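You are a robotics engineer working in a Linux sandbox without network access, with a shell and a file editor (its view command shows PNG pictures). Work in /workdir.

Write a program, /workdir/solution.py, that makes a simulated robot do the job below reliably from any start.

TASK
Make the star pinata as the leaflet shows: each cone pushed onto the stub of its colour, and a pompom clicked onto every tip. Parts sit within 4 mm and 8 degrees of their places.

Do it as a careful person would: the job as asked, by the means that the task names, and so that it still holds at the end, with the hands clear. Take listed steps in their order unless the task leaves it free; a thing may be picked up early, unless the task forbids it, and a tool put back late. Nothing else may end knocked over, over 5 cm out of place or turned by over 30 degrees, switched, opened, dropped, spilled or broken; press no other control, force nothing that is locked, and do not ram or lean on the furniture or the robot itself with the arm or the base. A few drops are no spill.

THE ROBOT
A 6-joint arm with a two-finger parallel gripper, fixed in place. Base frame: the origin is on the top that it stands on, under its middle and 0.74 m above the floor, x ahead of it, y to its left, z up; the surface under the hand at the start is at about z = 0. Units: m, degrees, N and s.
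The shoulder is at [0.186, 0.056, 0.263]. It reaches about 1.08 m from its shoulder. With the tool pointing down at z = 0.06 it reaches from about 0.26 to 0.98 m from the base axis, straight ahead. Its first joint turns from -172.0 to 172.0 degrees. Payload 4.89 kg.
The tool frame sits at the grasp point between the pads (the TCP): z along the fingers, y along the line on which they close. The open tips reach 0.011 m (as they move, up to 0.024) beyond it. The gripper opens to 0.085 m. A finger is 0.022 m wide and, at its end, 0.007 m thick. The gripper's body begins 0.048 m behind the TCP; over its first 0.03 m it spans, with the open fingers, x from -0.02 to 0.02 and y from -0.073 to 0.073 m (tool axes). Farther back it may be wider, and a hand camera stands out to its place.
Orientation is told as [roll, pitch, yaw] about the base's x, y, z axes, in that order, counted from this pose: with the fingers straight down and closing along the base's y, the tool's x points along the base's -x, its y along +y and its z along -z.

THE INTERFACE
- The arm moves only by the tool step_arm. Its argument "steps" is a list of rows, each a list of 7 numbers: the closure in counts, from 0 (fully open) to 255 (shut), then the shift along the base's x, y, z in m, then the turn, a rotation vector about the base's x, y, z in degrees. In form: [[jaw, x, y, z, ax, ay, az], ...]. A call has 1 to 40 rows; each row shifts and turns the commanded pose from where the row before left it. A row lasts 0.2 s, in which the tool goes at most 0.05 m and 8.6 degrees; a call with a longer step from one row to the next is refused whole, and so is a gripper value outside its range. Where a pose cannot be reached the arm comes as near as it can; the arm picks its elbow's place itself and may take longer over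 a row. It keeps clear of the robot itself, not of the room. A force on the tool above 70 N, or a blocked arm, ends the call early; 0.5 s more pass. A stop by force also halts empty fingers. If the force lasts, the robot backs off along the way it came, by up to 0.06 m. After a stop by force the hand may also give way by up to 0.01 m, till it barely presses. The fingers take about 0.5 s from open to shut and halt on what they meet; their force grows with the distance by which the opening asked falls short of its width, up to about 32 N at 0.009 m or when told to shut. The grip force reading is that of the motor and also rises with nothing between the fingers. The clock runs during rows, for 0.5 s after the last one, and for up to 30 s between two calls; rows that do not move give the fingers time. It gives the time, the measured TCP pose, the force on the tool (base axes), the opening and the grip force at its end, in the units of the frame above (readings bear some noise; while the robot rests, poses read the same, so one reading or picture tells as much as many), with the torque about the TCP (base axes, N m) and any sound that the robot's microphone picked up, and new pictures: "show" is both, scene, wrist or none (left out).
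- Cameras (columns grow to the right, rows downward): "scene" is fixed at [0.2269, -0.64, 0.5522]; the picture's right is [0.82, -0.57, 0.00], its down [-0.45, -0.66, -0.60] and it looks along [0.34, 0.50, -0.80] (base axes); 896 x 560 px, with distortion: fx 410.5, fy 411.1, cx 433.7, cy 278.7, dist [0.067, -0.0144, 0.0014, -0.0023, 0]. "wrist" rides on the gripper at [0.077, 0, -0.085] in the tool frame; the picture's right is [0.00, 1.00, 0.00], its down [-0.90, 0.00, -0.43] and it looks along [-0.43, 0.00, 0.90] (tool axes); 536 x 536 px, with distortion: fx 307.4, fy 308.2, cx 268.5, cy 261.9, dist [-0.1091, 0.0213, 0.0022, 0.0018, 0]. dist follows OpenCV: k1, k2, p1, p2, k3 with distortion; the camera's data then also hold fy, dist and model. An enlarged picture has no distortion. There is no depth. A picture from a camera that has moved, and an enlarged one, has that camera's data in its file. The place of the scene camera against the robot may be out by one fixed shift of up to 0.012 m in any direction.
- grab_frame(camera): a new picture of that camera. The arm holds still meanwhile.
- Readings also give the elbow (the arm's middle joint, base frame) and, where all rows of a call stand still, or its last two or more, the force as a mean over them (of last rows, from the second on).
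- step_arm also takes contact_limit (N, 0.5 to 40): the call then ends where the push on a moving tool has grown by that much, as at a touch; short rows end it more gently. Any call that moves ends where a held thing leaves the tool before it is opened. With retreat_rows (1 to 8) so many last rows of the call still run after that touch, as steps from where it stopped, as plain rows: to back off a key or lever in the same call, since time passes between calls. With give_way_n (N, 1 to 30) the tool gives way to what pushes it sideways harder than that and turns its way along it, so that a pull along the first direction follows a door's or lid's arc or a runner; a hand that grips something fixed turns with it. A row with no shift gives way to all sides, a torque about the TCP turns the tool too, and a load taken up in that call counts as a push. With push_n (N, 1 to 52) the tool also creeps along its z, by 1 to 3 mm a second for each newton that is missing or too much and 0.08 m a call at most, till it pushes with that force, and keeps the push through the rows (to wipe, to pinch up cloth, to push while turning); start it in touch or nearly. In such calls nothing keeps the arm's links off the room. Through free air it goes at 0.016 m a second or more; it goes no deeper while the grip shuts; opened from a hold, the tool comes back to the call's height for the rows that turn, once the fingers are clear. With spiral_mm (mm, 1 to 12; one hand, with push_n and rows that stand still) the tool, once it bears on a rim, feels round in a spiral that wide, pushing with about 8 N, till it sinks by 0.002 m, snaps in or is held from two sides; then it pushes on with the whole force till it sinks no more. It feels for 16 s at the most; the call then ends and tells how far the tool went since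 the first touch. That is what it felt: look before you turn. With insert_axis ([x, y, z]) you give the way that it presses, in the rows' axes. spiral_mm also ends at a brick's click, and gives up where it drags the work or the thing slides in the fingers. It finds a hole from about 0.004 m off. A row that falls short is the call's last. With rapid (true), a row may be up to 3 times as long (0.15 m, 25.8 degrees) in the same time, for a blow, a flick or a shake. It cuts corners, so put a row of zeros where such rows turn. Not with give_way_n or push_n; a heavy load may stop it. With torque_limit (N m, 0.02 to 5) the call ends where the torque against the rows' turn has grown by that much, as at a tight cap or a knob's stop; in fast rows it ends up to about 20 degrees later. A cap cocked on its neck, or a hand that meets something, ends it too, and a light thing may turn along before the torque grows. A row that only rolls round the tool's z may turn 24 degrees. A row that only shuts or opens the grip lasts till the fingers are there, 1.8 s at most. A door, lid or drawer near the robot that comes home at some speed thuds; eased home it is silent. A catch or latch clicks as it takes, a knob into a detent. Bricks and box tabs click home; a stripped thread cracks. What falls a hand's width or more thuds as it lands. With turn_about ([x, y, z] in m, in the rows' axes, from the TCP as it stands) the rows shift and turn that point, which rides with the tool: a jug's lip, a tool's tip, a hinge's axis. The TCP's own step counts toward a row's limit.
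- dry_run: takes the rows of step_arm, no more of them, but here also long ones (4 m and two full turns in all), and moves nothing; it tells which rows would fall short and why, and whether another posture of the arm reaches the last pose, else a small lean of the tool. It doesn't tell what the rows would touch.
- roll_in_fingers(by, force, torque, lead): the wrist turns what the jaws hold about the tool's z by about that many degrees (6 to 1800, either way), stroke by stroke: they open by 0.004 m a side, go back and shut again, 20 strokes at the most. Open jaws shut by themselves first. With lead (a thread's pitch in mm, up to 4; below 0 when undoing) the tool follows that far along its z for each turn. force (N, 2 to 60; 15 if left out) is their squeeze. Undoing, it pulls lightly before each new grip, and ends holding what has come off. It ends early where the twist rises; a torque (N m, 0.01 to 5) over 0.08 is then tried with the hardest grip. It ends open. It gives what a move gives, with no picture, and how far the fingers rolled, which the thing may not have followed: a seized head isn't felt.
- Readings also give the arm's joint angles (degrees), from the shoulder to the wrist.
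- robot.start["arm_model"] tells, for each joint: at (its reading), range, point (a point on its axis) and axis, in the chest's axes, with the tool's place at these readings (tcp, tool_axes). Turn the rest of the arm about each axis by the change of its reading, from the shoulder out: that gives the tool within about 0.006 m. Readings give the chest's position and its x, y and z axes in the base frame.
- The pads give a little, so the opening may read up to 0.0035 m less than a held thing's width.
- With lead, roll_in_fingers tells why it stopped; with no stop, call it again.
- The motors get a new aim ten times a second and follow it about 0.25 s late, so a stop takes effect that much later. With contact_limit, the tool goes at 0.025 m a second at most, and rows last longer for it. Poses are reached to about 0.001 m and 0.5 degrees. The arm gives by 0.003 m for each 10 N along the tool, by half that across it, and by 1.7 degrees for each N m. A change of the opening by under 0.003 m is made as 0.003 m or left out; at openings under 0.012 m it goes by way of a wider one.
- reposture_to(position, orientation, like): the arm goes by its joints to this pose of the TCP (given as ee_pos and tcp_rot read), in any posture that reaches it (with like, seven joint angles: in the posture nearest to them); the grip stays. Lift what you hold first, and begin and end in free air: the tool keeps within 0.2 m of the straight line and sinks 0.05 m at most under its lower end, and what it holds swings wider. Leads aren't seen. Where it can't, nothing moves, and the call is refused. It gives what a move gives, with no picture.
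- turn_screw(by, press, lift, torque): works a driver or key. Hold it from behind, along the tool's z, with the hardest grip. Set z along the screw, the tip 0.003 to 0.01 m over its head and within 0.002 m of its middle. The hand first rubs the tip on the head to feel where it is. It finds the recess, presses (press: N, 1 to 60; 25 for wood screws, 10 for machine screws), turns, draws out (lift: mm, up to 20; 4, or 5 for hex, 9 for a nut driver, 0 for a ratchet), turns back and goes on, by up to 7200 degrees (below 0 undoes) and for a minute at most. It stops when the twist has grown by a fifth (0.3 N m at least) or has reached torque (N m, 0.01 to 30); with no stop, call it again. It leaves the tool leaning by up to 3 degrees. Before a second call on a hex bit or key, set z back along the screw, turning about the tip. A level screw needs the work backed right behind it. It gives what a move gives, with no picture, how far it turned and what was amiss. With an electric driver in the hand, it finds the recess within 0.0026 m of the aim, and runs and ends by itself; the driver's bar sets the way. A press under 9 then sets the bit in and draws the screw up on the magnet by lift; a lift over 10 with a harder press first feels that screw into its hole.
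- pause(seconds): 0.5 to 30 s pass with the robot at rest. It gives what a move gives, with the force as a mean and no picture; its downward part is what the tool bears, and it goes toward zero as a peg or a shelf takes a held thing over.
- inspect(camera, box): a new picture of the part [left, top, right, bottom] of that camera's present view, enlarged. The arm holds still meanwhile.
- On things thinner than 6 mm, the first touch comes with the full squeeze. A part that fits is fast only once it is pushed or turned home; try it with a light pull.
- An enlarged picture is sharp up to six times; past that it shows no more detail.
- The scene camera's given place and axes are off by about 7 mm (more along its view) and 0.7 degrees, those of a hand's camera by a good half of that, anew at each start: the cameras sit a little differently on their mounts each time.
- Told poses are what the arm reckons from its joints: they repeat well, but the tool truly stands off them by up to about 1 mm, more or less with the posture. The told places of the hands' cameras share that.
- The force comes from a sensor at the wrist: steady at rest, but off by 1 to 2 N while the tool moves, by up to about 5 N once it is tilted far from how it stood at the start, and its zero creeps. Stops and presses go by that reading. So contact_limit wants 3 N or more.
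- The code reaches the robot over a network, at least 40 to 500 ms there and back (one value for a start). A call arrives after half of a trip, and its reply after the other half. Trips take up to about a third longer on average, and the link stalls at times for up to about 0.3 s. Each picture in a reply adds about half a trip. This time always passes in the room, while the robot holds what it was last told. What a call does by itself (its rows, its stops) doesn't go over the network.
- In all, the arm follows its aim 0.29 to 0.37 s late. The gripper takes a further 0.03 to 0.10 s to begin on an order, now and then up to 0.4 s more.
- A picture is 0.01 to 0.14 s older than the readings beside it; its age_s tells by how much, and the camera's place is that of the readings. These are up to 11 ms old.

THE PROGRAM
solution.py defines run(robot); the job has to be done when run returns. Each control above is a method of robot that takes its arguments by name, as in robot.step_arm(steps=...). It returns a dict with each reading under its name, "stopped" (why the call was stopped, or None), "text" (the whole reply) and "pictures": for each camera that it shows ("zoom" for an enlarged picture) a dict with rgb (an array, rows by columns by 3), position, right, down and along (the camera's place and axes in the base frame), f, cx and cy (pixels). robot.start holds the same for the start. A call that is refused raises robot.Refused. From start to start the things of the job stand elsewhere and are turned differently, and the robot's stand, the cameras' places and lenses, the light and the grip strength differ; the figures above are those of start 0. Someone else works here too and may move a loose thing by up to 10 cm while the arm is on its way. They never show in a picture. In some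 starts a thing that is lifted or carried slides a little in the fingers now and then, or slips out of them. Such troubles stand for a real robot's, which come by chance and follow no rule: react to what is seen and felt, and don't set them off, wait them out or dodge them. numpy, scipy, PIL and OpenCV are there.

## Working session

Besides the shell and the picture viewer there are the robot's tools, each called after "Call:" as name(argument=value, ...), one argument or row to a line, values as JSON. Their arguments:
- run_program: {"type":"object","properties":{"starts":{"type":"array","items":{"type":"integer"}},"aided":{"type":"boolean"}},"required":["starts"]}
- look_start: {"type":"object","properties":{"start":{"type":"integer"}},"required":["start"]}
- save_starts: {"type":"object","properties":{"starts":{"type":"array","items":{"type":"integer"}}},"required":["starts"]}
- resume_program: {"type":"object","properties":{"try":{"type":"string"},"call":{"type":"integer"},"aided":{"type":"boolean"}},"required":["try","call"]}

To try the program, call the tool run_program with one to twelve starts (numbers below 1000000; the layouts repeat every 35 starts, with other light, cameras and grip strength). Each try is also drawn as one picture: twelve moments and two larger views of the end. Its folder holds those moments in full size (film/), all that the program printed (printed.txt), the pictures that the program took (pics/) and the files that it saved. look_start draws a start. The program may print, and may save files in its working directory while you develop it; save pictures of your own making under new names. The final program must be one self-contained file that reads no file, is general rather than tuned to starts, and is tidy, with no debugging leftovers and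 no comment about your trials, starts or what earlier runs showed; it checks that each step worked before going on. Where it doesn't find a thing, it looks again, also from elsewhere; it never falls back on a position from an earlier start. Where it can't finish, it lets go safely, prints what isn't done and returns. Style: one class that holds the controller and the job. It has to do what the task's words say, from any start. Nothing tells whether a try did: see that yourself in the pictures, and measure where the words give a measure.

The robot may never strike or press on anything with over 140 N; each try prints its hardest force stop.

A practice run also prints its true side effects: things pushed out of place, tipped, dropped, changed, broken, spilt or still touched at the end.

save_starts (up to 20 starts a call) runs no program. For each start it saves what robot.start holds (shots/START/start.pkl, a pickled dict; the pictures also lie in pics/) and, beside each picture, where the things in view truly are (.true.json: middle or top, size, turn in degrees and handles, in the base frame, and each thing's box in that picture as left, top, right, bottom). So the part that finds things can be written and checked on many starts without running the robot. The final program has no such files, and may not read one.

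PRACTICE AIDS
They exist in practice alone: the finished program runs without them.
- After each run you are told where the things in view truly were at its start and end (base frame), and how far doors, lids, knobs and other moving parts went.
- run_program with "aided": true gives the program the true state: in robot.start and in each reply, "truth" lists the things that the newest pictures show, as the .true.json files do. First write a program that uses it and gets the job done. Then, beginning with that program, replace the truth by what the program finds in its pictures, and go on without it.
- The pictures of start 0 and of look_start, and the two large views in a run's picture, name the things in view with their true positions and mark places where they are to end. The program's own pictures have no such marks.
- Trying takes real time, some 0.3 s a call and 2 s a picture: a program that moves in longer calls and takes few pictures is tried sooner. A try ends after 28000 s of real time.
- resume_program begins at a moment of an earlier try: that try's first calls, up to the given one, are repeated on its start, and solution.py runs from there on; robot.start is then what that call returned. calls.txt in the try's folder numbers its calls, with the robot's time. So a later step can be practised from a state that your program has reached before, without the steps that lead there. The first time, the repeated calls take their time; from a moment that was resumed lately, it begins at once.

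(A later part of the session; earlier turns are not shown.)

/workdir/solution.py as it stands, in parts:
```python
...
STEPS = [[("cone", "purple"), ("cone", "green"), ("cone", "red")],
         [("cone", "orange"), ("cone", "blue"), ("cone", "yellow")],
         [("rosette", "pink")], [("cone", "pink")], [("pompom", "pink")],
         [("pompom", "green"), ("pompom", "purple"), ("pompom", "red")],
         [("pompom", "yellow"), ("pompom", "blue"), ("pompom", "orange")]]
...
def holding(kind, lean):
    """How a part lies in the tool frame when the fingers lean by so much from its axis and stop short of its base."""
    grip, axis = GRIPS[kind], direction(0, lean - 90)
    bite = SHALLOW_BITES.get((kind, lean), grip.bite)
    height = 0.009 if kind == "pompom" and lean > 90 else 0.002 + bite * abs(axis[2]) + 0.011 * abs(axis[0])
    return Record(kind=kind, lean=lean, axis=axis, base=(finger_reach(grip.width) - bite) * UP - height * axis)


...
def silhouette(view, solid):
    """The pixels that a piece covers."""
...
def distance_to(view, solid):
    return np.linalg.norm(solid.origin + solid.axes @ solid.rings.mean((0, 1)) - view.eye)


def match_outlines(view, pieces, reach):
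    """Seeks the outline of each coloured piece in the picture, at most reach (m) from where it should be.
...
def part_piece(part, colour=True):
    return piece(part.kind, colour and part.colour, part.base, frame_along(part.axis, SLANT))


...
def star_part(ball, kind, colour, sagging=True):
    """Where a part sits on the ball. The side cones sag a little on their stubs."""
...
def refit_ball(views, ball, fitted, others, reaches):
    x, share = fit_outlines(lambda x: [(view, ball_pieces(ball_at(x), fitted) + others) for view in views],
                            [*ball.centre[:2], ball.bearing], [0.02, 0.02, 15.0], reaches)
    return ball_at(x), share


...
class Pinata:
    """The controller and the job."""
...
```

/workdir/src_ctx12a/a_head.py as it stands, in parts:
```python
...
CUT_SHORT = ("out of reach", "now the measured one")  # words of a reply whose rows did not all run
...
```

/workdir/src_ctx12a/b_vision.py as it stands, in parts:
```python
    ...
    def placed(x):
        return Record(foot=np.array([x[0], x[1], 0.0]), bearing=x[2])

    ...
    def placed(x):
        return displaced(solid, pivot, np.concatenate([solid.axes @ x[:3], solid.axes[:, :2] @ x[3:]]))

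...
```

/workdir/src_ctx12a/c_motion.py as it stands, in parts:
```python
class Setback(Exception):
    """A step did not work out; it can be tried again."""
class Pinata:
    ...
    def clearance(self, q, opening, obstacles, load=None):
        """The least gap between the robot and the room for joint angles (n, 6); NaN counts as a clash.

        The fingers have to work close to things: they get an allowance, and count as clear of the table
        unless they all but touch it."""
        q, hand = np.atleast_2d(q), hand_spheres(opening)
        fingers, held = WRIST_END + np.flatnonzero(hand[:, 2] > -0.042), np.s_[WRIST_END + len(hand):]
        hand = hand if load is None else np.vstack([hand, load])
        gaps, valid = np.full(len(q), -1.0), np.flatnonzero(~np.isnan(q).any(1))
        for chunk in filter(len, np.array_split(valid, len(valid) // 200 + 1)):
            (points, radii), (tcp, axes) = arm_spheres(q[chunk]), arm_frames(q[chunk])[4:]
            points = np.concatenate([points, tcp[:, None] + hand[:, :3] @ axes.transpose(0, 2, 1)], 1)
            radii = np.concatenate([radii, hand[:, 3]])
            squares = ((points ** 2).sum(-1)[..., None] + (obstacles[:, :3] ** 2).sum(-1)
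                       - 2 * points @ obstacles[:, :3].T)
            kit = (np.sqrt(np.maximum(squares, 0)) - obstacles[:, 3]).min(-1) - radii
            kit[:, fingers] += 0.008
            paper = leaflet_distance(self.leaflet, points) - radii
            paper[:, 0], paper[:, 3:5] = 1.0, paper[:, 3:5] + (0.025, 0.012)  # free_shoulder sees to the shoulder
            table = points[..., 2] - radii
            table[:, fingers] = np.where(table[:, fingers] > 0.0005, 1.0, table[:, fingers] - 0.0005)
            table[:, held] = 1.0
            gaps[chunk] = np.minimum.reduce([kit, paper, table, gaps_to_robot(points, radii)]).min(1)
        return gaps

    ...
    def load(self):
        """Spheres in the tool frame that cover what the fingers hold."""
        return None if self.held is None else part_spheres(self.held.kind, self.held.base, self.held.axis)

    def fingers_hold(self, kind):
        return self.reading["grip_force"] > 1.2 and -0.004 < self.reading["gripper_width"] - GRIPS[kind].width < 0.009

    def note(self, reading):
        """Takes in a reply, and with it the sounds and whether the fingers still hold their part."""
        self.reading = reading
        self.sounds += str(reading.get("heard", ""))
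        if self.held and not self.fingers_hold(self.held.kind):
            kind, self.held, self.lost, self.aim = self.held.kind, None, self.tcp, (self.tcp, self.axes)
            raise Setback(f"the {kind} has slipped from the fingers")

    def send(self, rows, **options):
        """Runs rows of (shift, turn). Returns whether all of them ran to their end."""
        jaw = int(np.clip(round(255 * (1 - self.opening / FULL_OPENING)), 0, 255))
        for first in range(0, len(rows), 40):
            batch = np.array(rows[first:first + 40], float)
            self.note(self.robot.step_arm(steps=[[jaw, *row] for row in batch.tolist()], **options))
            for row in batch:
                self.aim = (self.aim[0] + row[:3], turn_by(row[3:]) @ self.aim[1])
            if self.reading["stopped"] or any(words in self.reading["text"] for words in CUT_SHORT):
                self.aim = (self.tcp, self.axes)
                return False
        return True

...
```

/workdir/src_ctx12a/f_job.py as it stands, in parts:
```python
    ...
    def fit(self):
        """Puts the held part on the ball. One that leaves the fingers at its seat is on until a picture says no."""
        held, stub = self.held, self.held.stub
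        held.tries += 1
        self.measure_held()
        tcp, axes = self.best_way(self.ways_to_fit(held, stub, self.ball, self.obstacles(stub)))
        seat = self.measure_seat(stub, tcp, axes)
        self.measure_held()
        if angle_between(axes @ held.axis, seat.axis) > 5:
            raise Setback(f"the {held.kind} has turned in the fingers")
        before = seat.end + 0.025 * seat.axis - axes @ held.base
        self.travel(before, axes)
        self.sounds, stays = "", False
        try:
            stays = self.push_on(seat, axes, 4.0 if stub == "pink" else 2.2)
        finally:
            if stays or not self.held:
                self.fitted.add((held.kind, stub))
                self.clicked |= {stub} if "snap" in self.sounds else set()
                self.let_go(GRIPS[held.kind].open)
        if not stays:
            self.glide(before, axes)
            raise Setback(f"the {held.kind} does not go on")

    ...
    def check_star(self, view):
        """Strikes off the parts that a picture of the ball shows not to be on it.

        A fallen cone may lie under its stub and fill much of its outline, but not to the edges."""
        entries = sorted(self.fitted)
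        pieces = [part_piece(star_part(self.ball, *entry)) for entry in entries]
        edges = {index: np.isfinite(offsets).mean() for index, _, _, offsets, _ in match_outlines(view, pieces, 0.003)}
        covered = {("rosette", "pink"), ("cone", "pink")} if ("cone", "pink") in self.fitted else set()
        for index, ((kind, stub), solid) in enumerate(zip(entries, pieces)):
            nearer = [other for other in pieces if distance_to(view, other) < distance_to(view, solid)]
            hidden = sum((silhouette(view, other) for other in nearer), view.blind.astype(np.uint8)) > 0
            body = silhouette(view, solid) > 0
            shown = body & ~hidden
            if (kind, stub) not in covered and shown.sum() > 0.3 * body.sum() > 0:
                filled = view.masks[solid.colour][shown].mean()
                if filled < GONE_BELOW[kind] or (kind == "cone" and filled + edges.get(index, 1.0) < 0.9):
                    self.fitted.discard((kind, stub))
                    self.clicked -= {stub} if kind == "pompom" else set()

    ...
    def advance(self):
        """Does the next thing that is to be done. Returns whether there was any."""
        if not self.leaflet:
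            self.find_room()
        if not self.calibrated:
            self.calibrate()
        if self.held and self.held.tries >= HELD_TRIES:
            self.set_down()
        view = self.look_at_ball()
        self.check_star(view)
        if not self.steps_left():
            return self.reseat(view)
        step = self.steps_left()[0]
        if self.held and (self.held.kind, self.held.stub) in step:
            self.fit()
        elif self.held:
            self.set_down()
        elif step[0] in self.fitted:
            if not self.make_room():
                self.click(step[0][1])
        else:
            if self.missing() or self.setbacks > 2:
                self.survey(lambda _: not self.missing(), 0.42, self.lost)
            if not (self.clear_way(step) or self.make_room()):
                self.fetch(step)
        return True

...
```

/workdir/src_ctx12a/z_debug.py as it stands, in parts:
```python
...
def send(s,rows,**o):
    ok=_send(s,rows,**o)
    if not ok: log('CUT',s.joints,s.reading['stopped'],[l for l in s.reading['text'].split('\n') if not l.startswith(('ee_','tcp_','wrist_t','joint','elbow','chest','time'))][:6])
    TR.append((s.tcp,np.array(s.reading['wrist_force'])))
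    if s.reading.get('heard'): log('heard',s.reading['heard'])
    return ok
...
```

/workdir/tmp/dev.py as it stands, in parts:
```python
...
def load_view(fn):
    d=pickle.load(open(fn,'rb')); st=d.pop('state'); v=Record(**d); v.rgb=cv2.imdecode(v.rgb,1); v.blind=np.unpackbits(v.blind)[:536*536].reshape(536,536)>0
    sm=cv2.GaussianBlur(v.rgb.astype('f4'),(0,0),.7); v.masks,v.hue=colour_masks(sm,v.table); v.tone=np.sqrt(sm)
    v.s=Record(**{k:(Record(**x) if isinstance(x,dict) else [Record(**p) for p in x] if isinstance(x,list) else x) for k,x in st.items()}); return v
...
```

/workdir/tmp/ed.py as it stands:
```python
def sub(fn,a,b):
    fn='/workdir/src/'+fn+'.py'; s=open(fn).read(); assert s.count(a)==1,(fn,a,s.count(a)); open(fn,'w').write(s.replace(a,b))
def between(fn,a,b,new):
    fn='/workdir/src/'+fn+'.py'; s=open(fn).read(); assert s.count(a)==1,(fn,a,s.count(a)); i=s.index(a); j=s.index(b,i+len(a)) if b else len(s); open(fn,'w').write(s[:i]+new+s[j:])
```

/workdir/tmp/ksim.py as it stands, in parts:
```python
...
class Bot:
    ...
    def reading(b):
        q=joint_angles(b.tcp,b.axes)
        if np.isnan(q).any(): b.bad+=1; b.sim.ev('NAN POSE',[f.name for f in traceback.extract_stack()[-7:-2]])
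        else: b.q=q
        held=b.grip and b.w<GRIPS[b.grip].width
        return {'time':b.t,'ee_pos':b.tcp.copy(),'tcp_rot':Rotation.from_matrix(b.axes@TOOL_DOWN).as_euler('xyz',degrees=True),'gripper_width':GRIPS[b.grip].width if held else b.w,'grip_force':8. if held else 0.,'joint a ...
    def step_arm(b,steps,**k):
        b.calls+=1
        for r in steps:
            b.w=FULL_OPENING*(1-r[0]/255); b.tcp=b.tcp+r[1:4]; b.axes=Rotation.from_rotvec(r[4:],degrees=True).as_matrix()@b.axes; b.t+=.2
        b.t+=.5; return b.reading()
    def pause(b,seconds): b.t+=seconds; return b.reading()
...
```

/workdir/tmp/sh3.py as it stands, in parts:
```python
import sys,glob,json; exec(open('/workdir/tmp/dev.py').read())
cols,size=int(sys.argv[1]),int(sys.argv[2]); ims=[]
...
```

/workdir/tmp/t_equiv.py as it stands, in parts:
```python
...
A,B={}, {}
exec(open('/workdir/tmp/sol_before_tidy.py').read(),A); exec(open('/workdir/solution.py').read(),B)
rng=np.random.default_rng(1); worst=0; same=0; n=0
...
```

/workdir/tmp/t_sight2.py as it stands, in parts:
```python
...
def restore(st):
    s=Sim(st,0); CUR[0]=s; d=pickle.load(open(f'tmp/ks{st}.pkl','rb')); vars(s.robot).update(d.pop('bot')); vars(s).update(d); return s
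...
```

View /workdir/tmp/a.png

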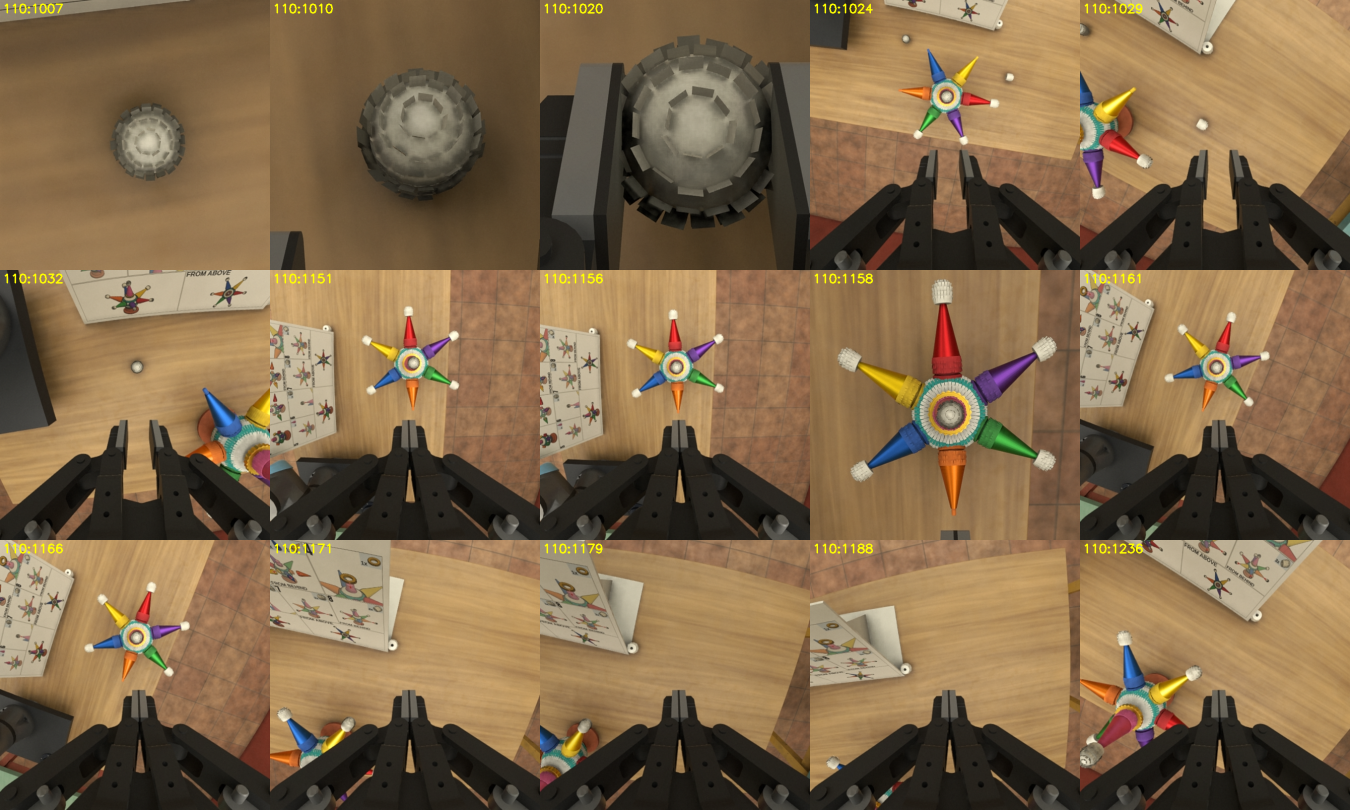

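```bash
cd /workdir; cat tmp/mkres.py; grep -h "SETBACK the .* has slipped" runs/0{49,51,53,56,58}_*/log.txt | cut -c1-120 | awk '{print $4,$10,$11}' | sort | uniq -c
```

```text
import sys,pickle
d=pickle.load(open(f'/workdir/runs/{sys.argv[1]}/s{int(sys.argv[2]):04d}.pkl','rb'))
for p in d['loose']+[d['held']]:
    if p and p.kind=='rosette': p.colour='gold'
pickle.dump(d,open('/workdir/tmp/resume.pkl','wb'))
      1 cone ['travel:1149', 'send:2060',
      2 pompom ['travel:1107', 'send:1975',
      2 pompom ['travel:1146', 'send:2050',
      2 pompom ['travel:1149', 'send:2060',
```

```bash
cd /workdir
cat > tmp/t_restore.py <<'E'
exec(open('/workdir/solution.py').read()); exec(open('/workdir/tmp/dev.py').read())
rows=[]
for f in sorted(glob.glob('/workdir/runs/05[68]_*/v*_ball.jpg'))[::3]+sorted(glob.glob('/workdir/runs/056_start82/v*_ball.jpg')):
    try: v=load_view(f.replace('_ball.jpg','.pkl'))
    except Exception as e: continue
    s=v.s
    if not s.fitted: continue
    ball,_=refit_ball([v],s.ball,s.fitted,[],(0.004,0.002,0.0015))
    extra=[e for st in STEPS for e in st if e not in s.fitted and (e[0]!='pompom' or ('cone',e[1]) in s.fitted) and e!=('cone','pink')]
    entries=sorted(s.fitted)+extra
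    pieces=[part_piece(star_part(ball,*e)) for e in entries]
    edges={i:np.isfinite(o).mean() for i,_,_,o,_ in match_outlines(v,pieces,0.003)}
    for i,(e,solid) in enumerate(zip(entries,pieces)):
        if e==('cone','pink') or (e[0]=='rosette' and ('cone','pink') in s.fitted): continue
        nearer=[o for o in pieces if distance_to(v,o)<distance_to(v,solid)]
        hidden=sum((silhouette(v,o) for o in nearer),v.blind.astype(np.uint8))>0
        body=silhouette(v,solid)>0; shown=body&~hidden
        if shown.sum()>0.3*body.sum()>0: rows.append((e[0]+('top' if e[1]=='pink' else ''),e in s.fitted,v.masks[solid.colour][shown].mean(),edges.get(i,0),f[14:32],e[1]))
pickle.dump(rows,open('/workdir/tmp/restore.pkl','wb'))
for k in sorted({r[0] for r in rows}):
    for on in (True,False):
        a=np.array([r[2:4] for r in rows if r[0]==k and r[1]==on])
        if len(a): print(k,on,len(a),'filled',np.percentile(a[:,0],[0,2,10,50,90,98,100]).round(2),'sum',np.percentile(a.sum(1),[0,2,10,50,90,98,100]).round(2))
E
time python tmp/t_restore.py
```

```text
cone True 1150 filled [0.33 0.55 0.76 0.94 0.98 0.99 1.  ] sum [0.33 0.66 1.53 1.73 1.83 1.85 1.86]
cone False 158 filled [0.21 0.21 0.22 0.23 0.24 0.25 0.27] sum [0.21 0.21 0.22 0.23 0.24 0.25 0.27]
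pompom True 362 filled [0.77 0.82 0.85 0.91 0.95 0.96 0.98] sum [1.14 1.32 1.55 1.83 1.92 1.95 1.97]
pompom False 777 filled [0.   0.   0.   0.   0.04 0.27 0.55] sum [0.   0.   0.   0.   0.04 0.33 0.88]
pompomtop True 130 filled [0.83 0.83 0.84 0.87 0.89 0.89 0.9 ] sum [1.59 1.71 1.76 1.83 1.87 1.89 1.9 ]
pompomtop False 10 filled [0. 0. 0. 0. 0. 0. 0.] sum [0. 0. 0. 0. 0. 0. 0.]
rosettetop True 10 filled [0.89 0.89 0.89 0.91 0.92 0.92 0.93] sum [1.39 1.39 1.4  1.49 1.59 1.59 1.59]
rosettetop False 68 filled [0.58 0.6  0.61 0.62 0.63 0.64 0.64] sum [0.59 0.6  0.61 0.62 0.63 0.64 0.64]
real	0m38.249s
user	0m38.154s
sys	0m1.727s
```

```bash
cd /workdir; python - <<'E'
import pickle
rows=pickle.load(open('tmp/restore.pkl','rb'))
for r in rows:
    if r[0]=='cone' and r[1] and r[2]+r[3]<1.35: print(r[4],r[5],'%.2f %.2f'%r[2:4],end=' | ')
E
```

```text
056_start82/v062_b red 0.53 0.08 | 056_start82/v086_b red 0.56 0.10 | 056_start82/v107_b red 0.55 0.12 | 056_start82/v127_b red 0.57 0.12 | 056_start82/v142_b red 0.35 0.00 | 056_start82/v161_b red 0.34 0.00 | 056_start82/v161_b yellow 0.91 0.39 | 056_start82/v180_b red 0.34 0.00 | 056_start82/v199_b red 0.35 0.00 | 056_start82/v059_b red 0.63 0.24 | 056_start82/v062_b red 0.53 0.08 | 056_start82/v070_b red 0.53 0.07 | 056_start82/v078_b red 0.55 0.08 | 056_start82/v086_b red 0.56 0.10 | 056_start82/v093_b red 0.57 0.10 | 056_start82/v099_b red 0.56 0.10 | 056_start82/v107_b red 0.55 0.12 | 056_start82/v116_b red 0.54 0.11 | 056_start82/v118_b red 0.55 0.11 | 056_start82/v127_b red 0.57 0.12 | 056_start82/v129_b red 0.33 0.00 | 056_start82/v137_b red 0.34 0.00 | 056_start82/v137_b yellow 0.92 0.41 | 056_start82/v142_b red 0.35 0.00 | 056_start82/v147_b red 0.34 0.00 | 056_start82/v156_b red 0.34 0.00 | 056_start82/v161_b red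 0.34 0.00 | 056_start82/v161_b yellow 0.91 0.39 | 056_start82/v166_b red 0.35 0.00 | 056_start82/v175_b red 0.34 0.00 | 056_start82/v175_b yellow 0.92 0.43 | 056_start82/v180_b red 0.34 0.00 | 056_start82/v185_b orange 0.73 0.60 | 056_start82/v185_b red 0.37 0.00 | 056_start82/v194_b red 0.34 0.00 | 056_start82/v199_b red 0.35 0.00 | 
```

```bash
cd /workdir; python - <<'E'
exec(open('/workdir/tmp/ed.py').read())
import inspect
print(open('/workdir/tmp/ed.py').read())
E
grep -n "def note\|def send\|def clearance\|def check_star\|self.clicked\|self.reading\[\"stopped\"\]" src/[a-f]_*.py
```

```text
def sub(fn,a,b):
    fn='/workdir/src/'+fn+'.py'; s=open(fn).read(); assert s.count(a)==1,(fn,a,s.count(a)); open(fn,'w').write(s.replace(a,b))
def between(fn,a,b,new):
    fn='/workdir/src/'+fn+'.py'; s=open(fn).read(); assert s.count(a)==1,(fn,a,s.count(a)); i=s.index(a); j=s.index(b,i+len(a)) if b else len(s); open(fn,'w').write(s[:i]+new+s[j:])

src/c_motion.py:18:        self.fitted, self.clicked, self.reseated = set(), set(), Counter()
src/c_motion.py:28:    def clearance(self, q, opening, obstacles, load=None):
src/c_motion.py:74:    def note(self, reading):
src/c_motion.py:82:    def send(self, rows, **options):
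src/c_motion.py:90:            if self.reading["stopped"] or any(words in self.reading["text"] for words in CUT_SHORT):
src/d_plan.py:75:        return (kind, stub) in self.fitted and (kind != "pompom" or stub in self.clicked)
src/f_job.py:207:                self.clicked |= {stub} if "snap" in self.sounds else set()
src/f_job.py:244:        self.clicked.add(stub)
src/f_job.py:334:    def check_star(self, view):
src/f_job.py:351:                    self.clicked -= {stub} if kind == "pompom" else set()
src/f_job.py:435:            if len(self.fitted) + len(self.clicked) > most:
src/f_job.py:436:                most, rounds, self.setbacks = len(self.fitted) + len(self.clicked), 0, 0
```

```bash
cd /workdir; python - <<'E'
exec(open('/workdir/tmp/ed.py').read())
between('c_motion','    def note(self, reading):','    def send(','''    def note(self, reading, doubts=2):
        """Takes in a reply, and with it the sounds and whether the fingers still hold their part.

        The grip force may dip for a moment with the part still held, so a loss counts only if it lasts."""
        self.reading = reading
        self.sounds += str(reading.get("heard", ""))
        if not self.held or self.fingers_hold(self.held.kind):
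            return
        if not doubts:
            kind, self.held, self.lost, self.aim = self.held.kind, None, self.tcp, (self.tcp, self.axes)
            raise Setback(f"the {kind} has slipped from the fingers")
        self.note(self.robot.pause(seconds=0.5), doubts - 1)

''')
sub('c_motion','''            self.note(self.robot.step_arm(steps=[[jaw, *row] for row in batch.tolist()], **options))
''','''            reply = self.robot.step_arm(steps=[[jaw, *row] for row in batch.tolist()], **options)
            self.note(reply)
''')
sub('c_motion','''if self.reading["stopped"] or any(words in self.reading["text"] for words in CUT_SHORT):''','''if reply["stopped"] or any(words in reply["text"] for words in CUT_SHORT):''')
sub('c_motion','''        self.fitted, self.clicked, self.reseated = set(), set(), Counter()
''','''        self.placed, self.fitted = set(), set()  # the parts that were put on the ball, and those of them still on it
        self.clicked, self.reseated = set(), Counter()
''')
sub('c_motion','''        unless they all but touch it."""
''','''        unless they all but touch it. After some setbacks they may brush the leaflet, where a part may have rolled."""
''')
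sub('c_motion','''            table = points[..., 2] - radii
''','''            paper[:, fingers] += np.clip(0.006 * (self.setbacks - 1), 0.0, 0.018)
            table = points[..., 2] - radii
''')
sub('f_job','''                self.fitted.add((held.kind, stub))
                self.clicked |= {stub} if "snap" in self.sounds else set()
''','''                self.placed.add((held.kind, stub))
                self.fitted.add((held.kind, stub))
                if held.kind == "pompom":
                    self.clicked = self.clicked | {stub} if "snap" in self.sounds else self.clicked - {stub}
''')
sub('f_job','''        """Strikes off the parts that a picture of the ball shows not to be on it.
''','''        """Strikes off the parts that a picture shows not to be on the ball, and takes back those it shows there.
''')
sub('f_job','''        entries = sorted(self.fitted)
''','''        entries = sorted(self.placed)
''')
sub('f_job','''                    self.clicked -= {stub} if kind == "pompom" else set()
''','''                elif filled + edges.get(index, 0.0) > 1.3:
                    self.fitted.add((kind, stub))
''')
sub('f_job','''        if self.held and (self.held.kind, self.held.stub) in step:''','''        if self.held and (self.held.kind, self.held.stub) in set(step) - self.fitted:''')
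E
./build.sh src/z_debug.py; python tmp/lint.py; grep -n "pompom\", stub\|for kind, stub in fitted" src/b_vision.py | head
```

```text
2177 solution.py
unused top []
attrs never read []
unused methods []
unused methods []
unused methods ['__getattr__']
unused local examine {'QUIET'}
shadow examine {'QUIET'}
no doc ['__init__', 'wrap', 'find_leaflet']
long funcs []
long lines [(2059, 131), (2065, 255), (2066, 217), (2072, 179), (2092, 142), (2095, 157), (2096, 147), (2110, 166), (2115, 166), (2125, 173), (2132, 153), (2135, 124), (2138, 160), (2139, 160), (2140, 214), (2142, 164), (2157, 164), (2165, 305), (2177, 178)]
521:        for part in (star_part(ball, kind, stub) for kind, stub in fitted if stub != skip):
```

Call:
run_program(
  starts=[110,111],
  aided=false,
)

```text
start 110: the program ran to its end; ended at 1667 s after 1166 calls; force stops 0; side effects: none; picture: runs/061_start110/film.png
truly, at the start (base frame, m): pinata ball middle [0.509, -0.278, 0.092], turned 1.0 degrees; red cone middle [0.696, -0.375, 0.05], turned -133.0 degrees; yellow cone middle [0.178, -0.318, 0.05], turned 144.0 degrees; blue cone middle [0.896, -0.427, 0.05], turned -102.0 degrees; orange cone middle [0.603, -0.45, 0.05], turned -83.0 degrees; green cone middle [0.901, -0.331, 0.05], turned -9.0 degrees; purple cone middle [0.38, -0.409, 0.05], turned -166.0 degrees; pink cone middle [0.439, -0.161, 0.05], turned -31.0 degrees; gold rosette middle [0.326, -0.332, 0.005], turned 94.0 degrees; white pompom middle [0.359, -0.255, 0.013], turned 164.0 degrees; white pompom middle [0.264, -0.41, 0.013], turned 153.0 degrees; white pompom middle [0.343, -0.138, 0.013], turned -161.0 degrees; white pompom middle [0.644, -0.14, 0.013], turned 115.0 degrees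; white pompom middle [0.818, -0.282, 0.013], turned -63.0 degrees; white pompom middle [0.636, -0.365, 0.013], turned -21.0 degrees; white pompom middle [0.548, -0.093, 0.013], turned -87.0 degrees
truly, at the end (base frame, m): pinata ball middle [0.531, -0.302, 0.092], turned 12.0 degrees; red cone middle [0.634, -0.28, 0.117], turned 6.0 degrees; yellow cone middle [0.564, -0.202, 0.117], turned 150.0 degrees; blue cone middle [0.46, -0.223, 0.117], turned 30.0 degrees; orange cone middle [0.428, -0.324, 0.117], turned 98.0 degrees; green cone middle [0.497, -0.402, 0.117], turned -23.0 degrees; purple cone middle [0.6, -0.381, 0.117], turned 56.0 degrees; pink cone middle [0.531, -0.301, 0.213], turned -34.0 degrees; gold rosette middle [0.53, -0.301, 0.159], turned -105.0 degrees; white pompom middle [0.481, -0.451, 0.123], turned -15.0 degrees; white pompom middle [0.531, -0.301, 0.264], turned -178.0 degrees; white pompom middle [0.426, -0.184, 0.123], turned -133.0 degrees; white pompom middle [0.378, -0.336, 0.124], turned 101.0 degrees; white pompom middle [0.634, -0.42, 0.124], turned -144.0 degrees; white pompom middle [0.684, -0.27, 0.123], turned 109.0 degrees; white pompom middle [0.581, -0.153, 0.124], turned 168.0 degrees
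fitted 15 clicked 7 setbacks 2 pics 200 cpu 91

start 111: the program ran to its end; ended at 1433 s after 1072 calls; force stops 0; side effects: none; picture: runs/061_start111/film.png
truly, at the start (base frame, m): pinata ball middle [0.452, -0.23, 0.092], turned 69.0 degrees; red cone middle [0.866, -0.503, 0.05], turned 76.0 degrees; yellow cone middle [0.512, -0.372, 0.05], turned -45.0 degrees; blue cone middle [0.648, -0.278, 0.05], turned 85.0 degrees; orange cone middle [0.23, -0.287, 0.05], turned -118.0 degrees; green cone middle [0.821, -0.36, 0.05], turned 127.0 degrees; purple cone middle [0.334, -0.414, 0.05], turned 98.0 degrees; pink cone middle [1.021, -0.33, 0.05], turned 81.0 degrees; gold rosette middle [0.232, -0.387, 0.005], turned 139.0 degrees; white pompom middle [0.105, -0.501, 0.013], turned 33.0 degrees; white pompom middle [0.313, -0.152, 0.013], turned 8.0 degrees; white pompom middle [0.577, -0.465, 0.013], turned -154.0 degrees; white pompom middle [0.682, -0.456, 0.013], turned 108.0 degrees; white pompom middle [0.846, -0.439, 0.013], turned -49.0 degrees; white pompom middle [0.934, -0.257, 0.013], turned -99.0 degrees; white pompom middle [0.633, -0.389, 0.013], turned -174.0 degrees
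truly, at the end (base frame, m): pinata ball middle [0.38, -0.281, 0.092], turned 59.0 degrees; red cone middle [0.435, -0.191, 0.117], turned 139.0 degrees; yellow cone middle [0.328, -0.189, 0.116], turned 29.0 degrees; blue cone middle [0.275, -0.279, 0.117], turned 66.0 degrees; orange cone middle [0.327, -0.372, 0.117], turned 31.0 degrees; green cone middle [0.432, -0.373, 0.117], turned -163.0 degrees; purple cone middle [0.486, -0.282, 0.117], turned 78.0 degrees; pink cone middle [0.38, -0.281, 0.213], turned 87.0 degrees; gold rosette middle [0.38, -0.281, 0.159], turned 166.0 degrees; white pompom middle [0.38, -0.281, 0.264], turned 77.0 degrees; white pompom middle [0.224, -0.278, 0.124], turned 123.0 degrees; white pompom middle [0.537, -0.283, 0.124], turned 104.0 degrees; white pompom middle [0.462, -0.147, 0.123], turned 146.0 degrees; white pompom middle [0.458, -0.417, 0.123], turned -148.0 degrees; white pompom middle [0.302, -0.416, 0.124], turned 132.0 degrees; white pompom middle [0.303, -0.144, 0.122], turned -143.0 degrees
fitted 15 clicked 7 setbacks 1 pics 188 cpu 91
```

```bash
cd /workdir; ls runs/061_start110/s*.pkl | tail -2; grep -E "leaflet|SETBACK|STRUCK" runs/061_start11[01]/log.txt | cut -c1-170; cat > tmp/mk110.py <<'E'
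import pickle,glob,numpy as np
d=pickle.load(open(sorted(glob.glob('/workdir/runs/061_start110/s*.pkl'))[-1],'rb'))
d['fitted']-={('pompom','orange')}; d['placed']=set(d['fitted']); d['clicked']-={'orange'}
d['ball'].centre[:2]=(0.532,-0.348); d['ball'].bearing=3.0; d['loose']=[]; d['opening']=0.0; d['setbacks']=0; d['trail']=[]; d['n']=1088; d['count']=0; d['lost']=np.array([.55,-.1,.1])
pickle.dump(d,open('/workdir/tmp/resume.pkl','wb'))
E
python tmp/mk110.py
```

```text
runs/061_start110/s1149.pkl
runs/061_start110/s1161.pkl
runs/061_start110/log.txt:[12]   leaflet [1, 2, 3] [436.7, -25.1] 357.0 share 0.37 d 0.220
runs/061_start110/log.txt:[39]   leaflet [4, 5, 6, 7, 8] [445.5, -31.0] -2.9 share 0.65 d 0.224
runs/061_start110/log.txt:[39]   leaflet [4, 5, 6, 7, 8] [445.5, -31.0] -2.9 share 0.65 d 0.224
runs/061_start110/log.txt:[49]   leaflet [9, 10] [444.9, -28.4] -2.7 share 0.80 d 0.223
runs/061_start110/log.txt:[49] find_room -> ('leaflet', array([ 0.445, -0.028]), -3, 15, [])
runs/061_start110/log.txt:[435] SETBACK the cone has slipped from the fingers ['send:1001', 'note:993', 'note:993', 'note:992']
runs/061_start110/log.txt:[698] SETBACK the fingers have missed the rosette ['advance:2011', 'fetch:1978', 'g:2103', 'pick:1642']
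runs/061_start111/log.txt:[15]   leaflet [1, 2, 3] [-899.3, -22.6] 115.1 share 0.14 d 1.042
runs/061_start111/log.txt:[40]   leaflet [4, 5, 6, 7, 8] [585.9, -78.1] 353.0 share 0.67 d 0.349
runs/061_start111/log.txt:[40]   leaflet [4, 5, 6, 7, 8] [585.9, -78.1] 353.0 share 0.67 d 0.349
runs/061_start111/log.txt:[49]   leaflet [9, 10] [593.0, -75.3] 353.2 share 0.56 d 0.356
runs/061_start111/log.txt:[49] find_room -> ('leaflet', array([ 0.593, -0.075]), 353, 15, [])
runs/061_start111/log.txt:[92] SETBACK the pictures of the ball disagree ['advance:2096', 'advance:1992', 'g:2103', 'calibrate:1582']
```

Call:
resume_program(
  try="059_start110",
  call=1088,
)

```text
start 110: the program ran to its end; ended at 1864 s after 195 calls; force stops 0; side effects: none; picture: runs/062_start110/film.png
truly, at the start (base frame, m): pinata ball middle [0.509, -0.278, 0.092], turned 1.0 degrees; red cone middle [0.696, -0.375, 0.05], turned -133.0 degrees; yellow cone middle [0.178, -0.318, 0.05], turned 144.0 degrees; blue cone middle [0.896, -0.427, 0.05], turned -102.0 degrees; orange cone middle [0.603, -0.45, 0.05], turned -83.0 degrees; green cone middle [0.901, -0.331, 0.05], turned -9.0 degrees; purple cone middle [0.38, -0.409, 0.05], turned -166.0 degrees; pink cone middle [0.439, -0.161, 0.05], turned -31.0 degrees; gold rosette middle [0.326, -0.332, 0.005], turned 94.0 degrees; white pompom middle [0.359, -0.255, 0.013], turned 164.0 degrees; white pompom middle [0.264, -0.41, 0.013], turned 153.0 degrees; white pompom middle [0.343, -0.138, 0.013], turned -161.0 degrees; white pompom middle [0.644, -0.14, 0.013], turned 115.0 degrees; white pompom middle [0.818, -0.282, 0.013], turned -63.0 degrees; white pompom middle [0.636, -0.365, 0.013], turned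 -21.0 degrees; white pompom middle [0.548, -0.093, 0.013], turned -87.0 degrees
truly, at the end (base frame, m): pinata ball middle [0.551, -0.346, 0.092], turned 2.0 degrees; red cone middle [0.656, -0.342, 0.117], turned 69.0 degrees; yellow cone middle [0.602, -0.254, 0.117], turned 141.0 degrees; blue cone middle [0.496, -0.257, 0.117], turned 21.0 degrees; orange cone middle [0.447, -0.35, 0.117], turned 84.0 degrees; green cone middle [0.503, -0.44, 0.117], turned -27.0 degrees; purple cone middle [0.608, -0.436, 0.117], turned 36.0 degrees; pink cone middle [0.551, -0.347, 0.213], turned 3.0 degrees; gold rosette middle [0.551, -0.346, 0.159], turned 122.0 degrees; white pompom middle [0.551, -0.347, 0.264], turned 149.0 degrees; white pompom middle [0.48, -0.486, 0.124], turned -25.0 degrees; white pompom middle [0.627, -0.209, 0.124], turned 158.0 degrees; white pompom middle [0.708, -0.34, 0.125], turned -86.0 degrees; white pompom middle [0.635, -0.479, 0.123], turned -151.0 degrees; white pompom middle [0.47, -0.212, 0.124], turned 36.0 degrees; white pompom middle [0.395, -0.352, 0.125], turned -63.0 degrees
fitted 15 clicked 7 setbacks 7 pics 51 cpu 20
```

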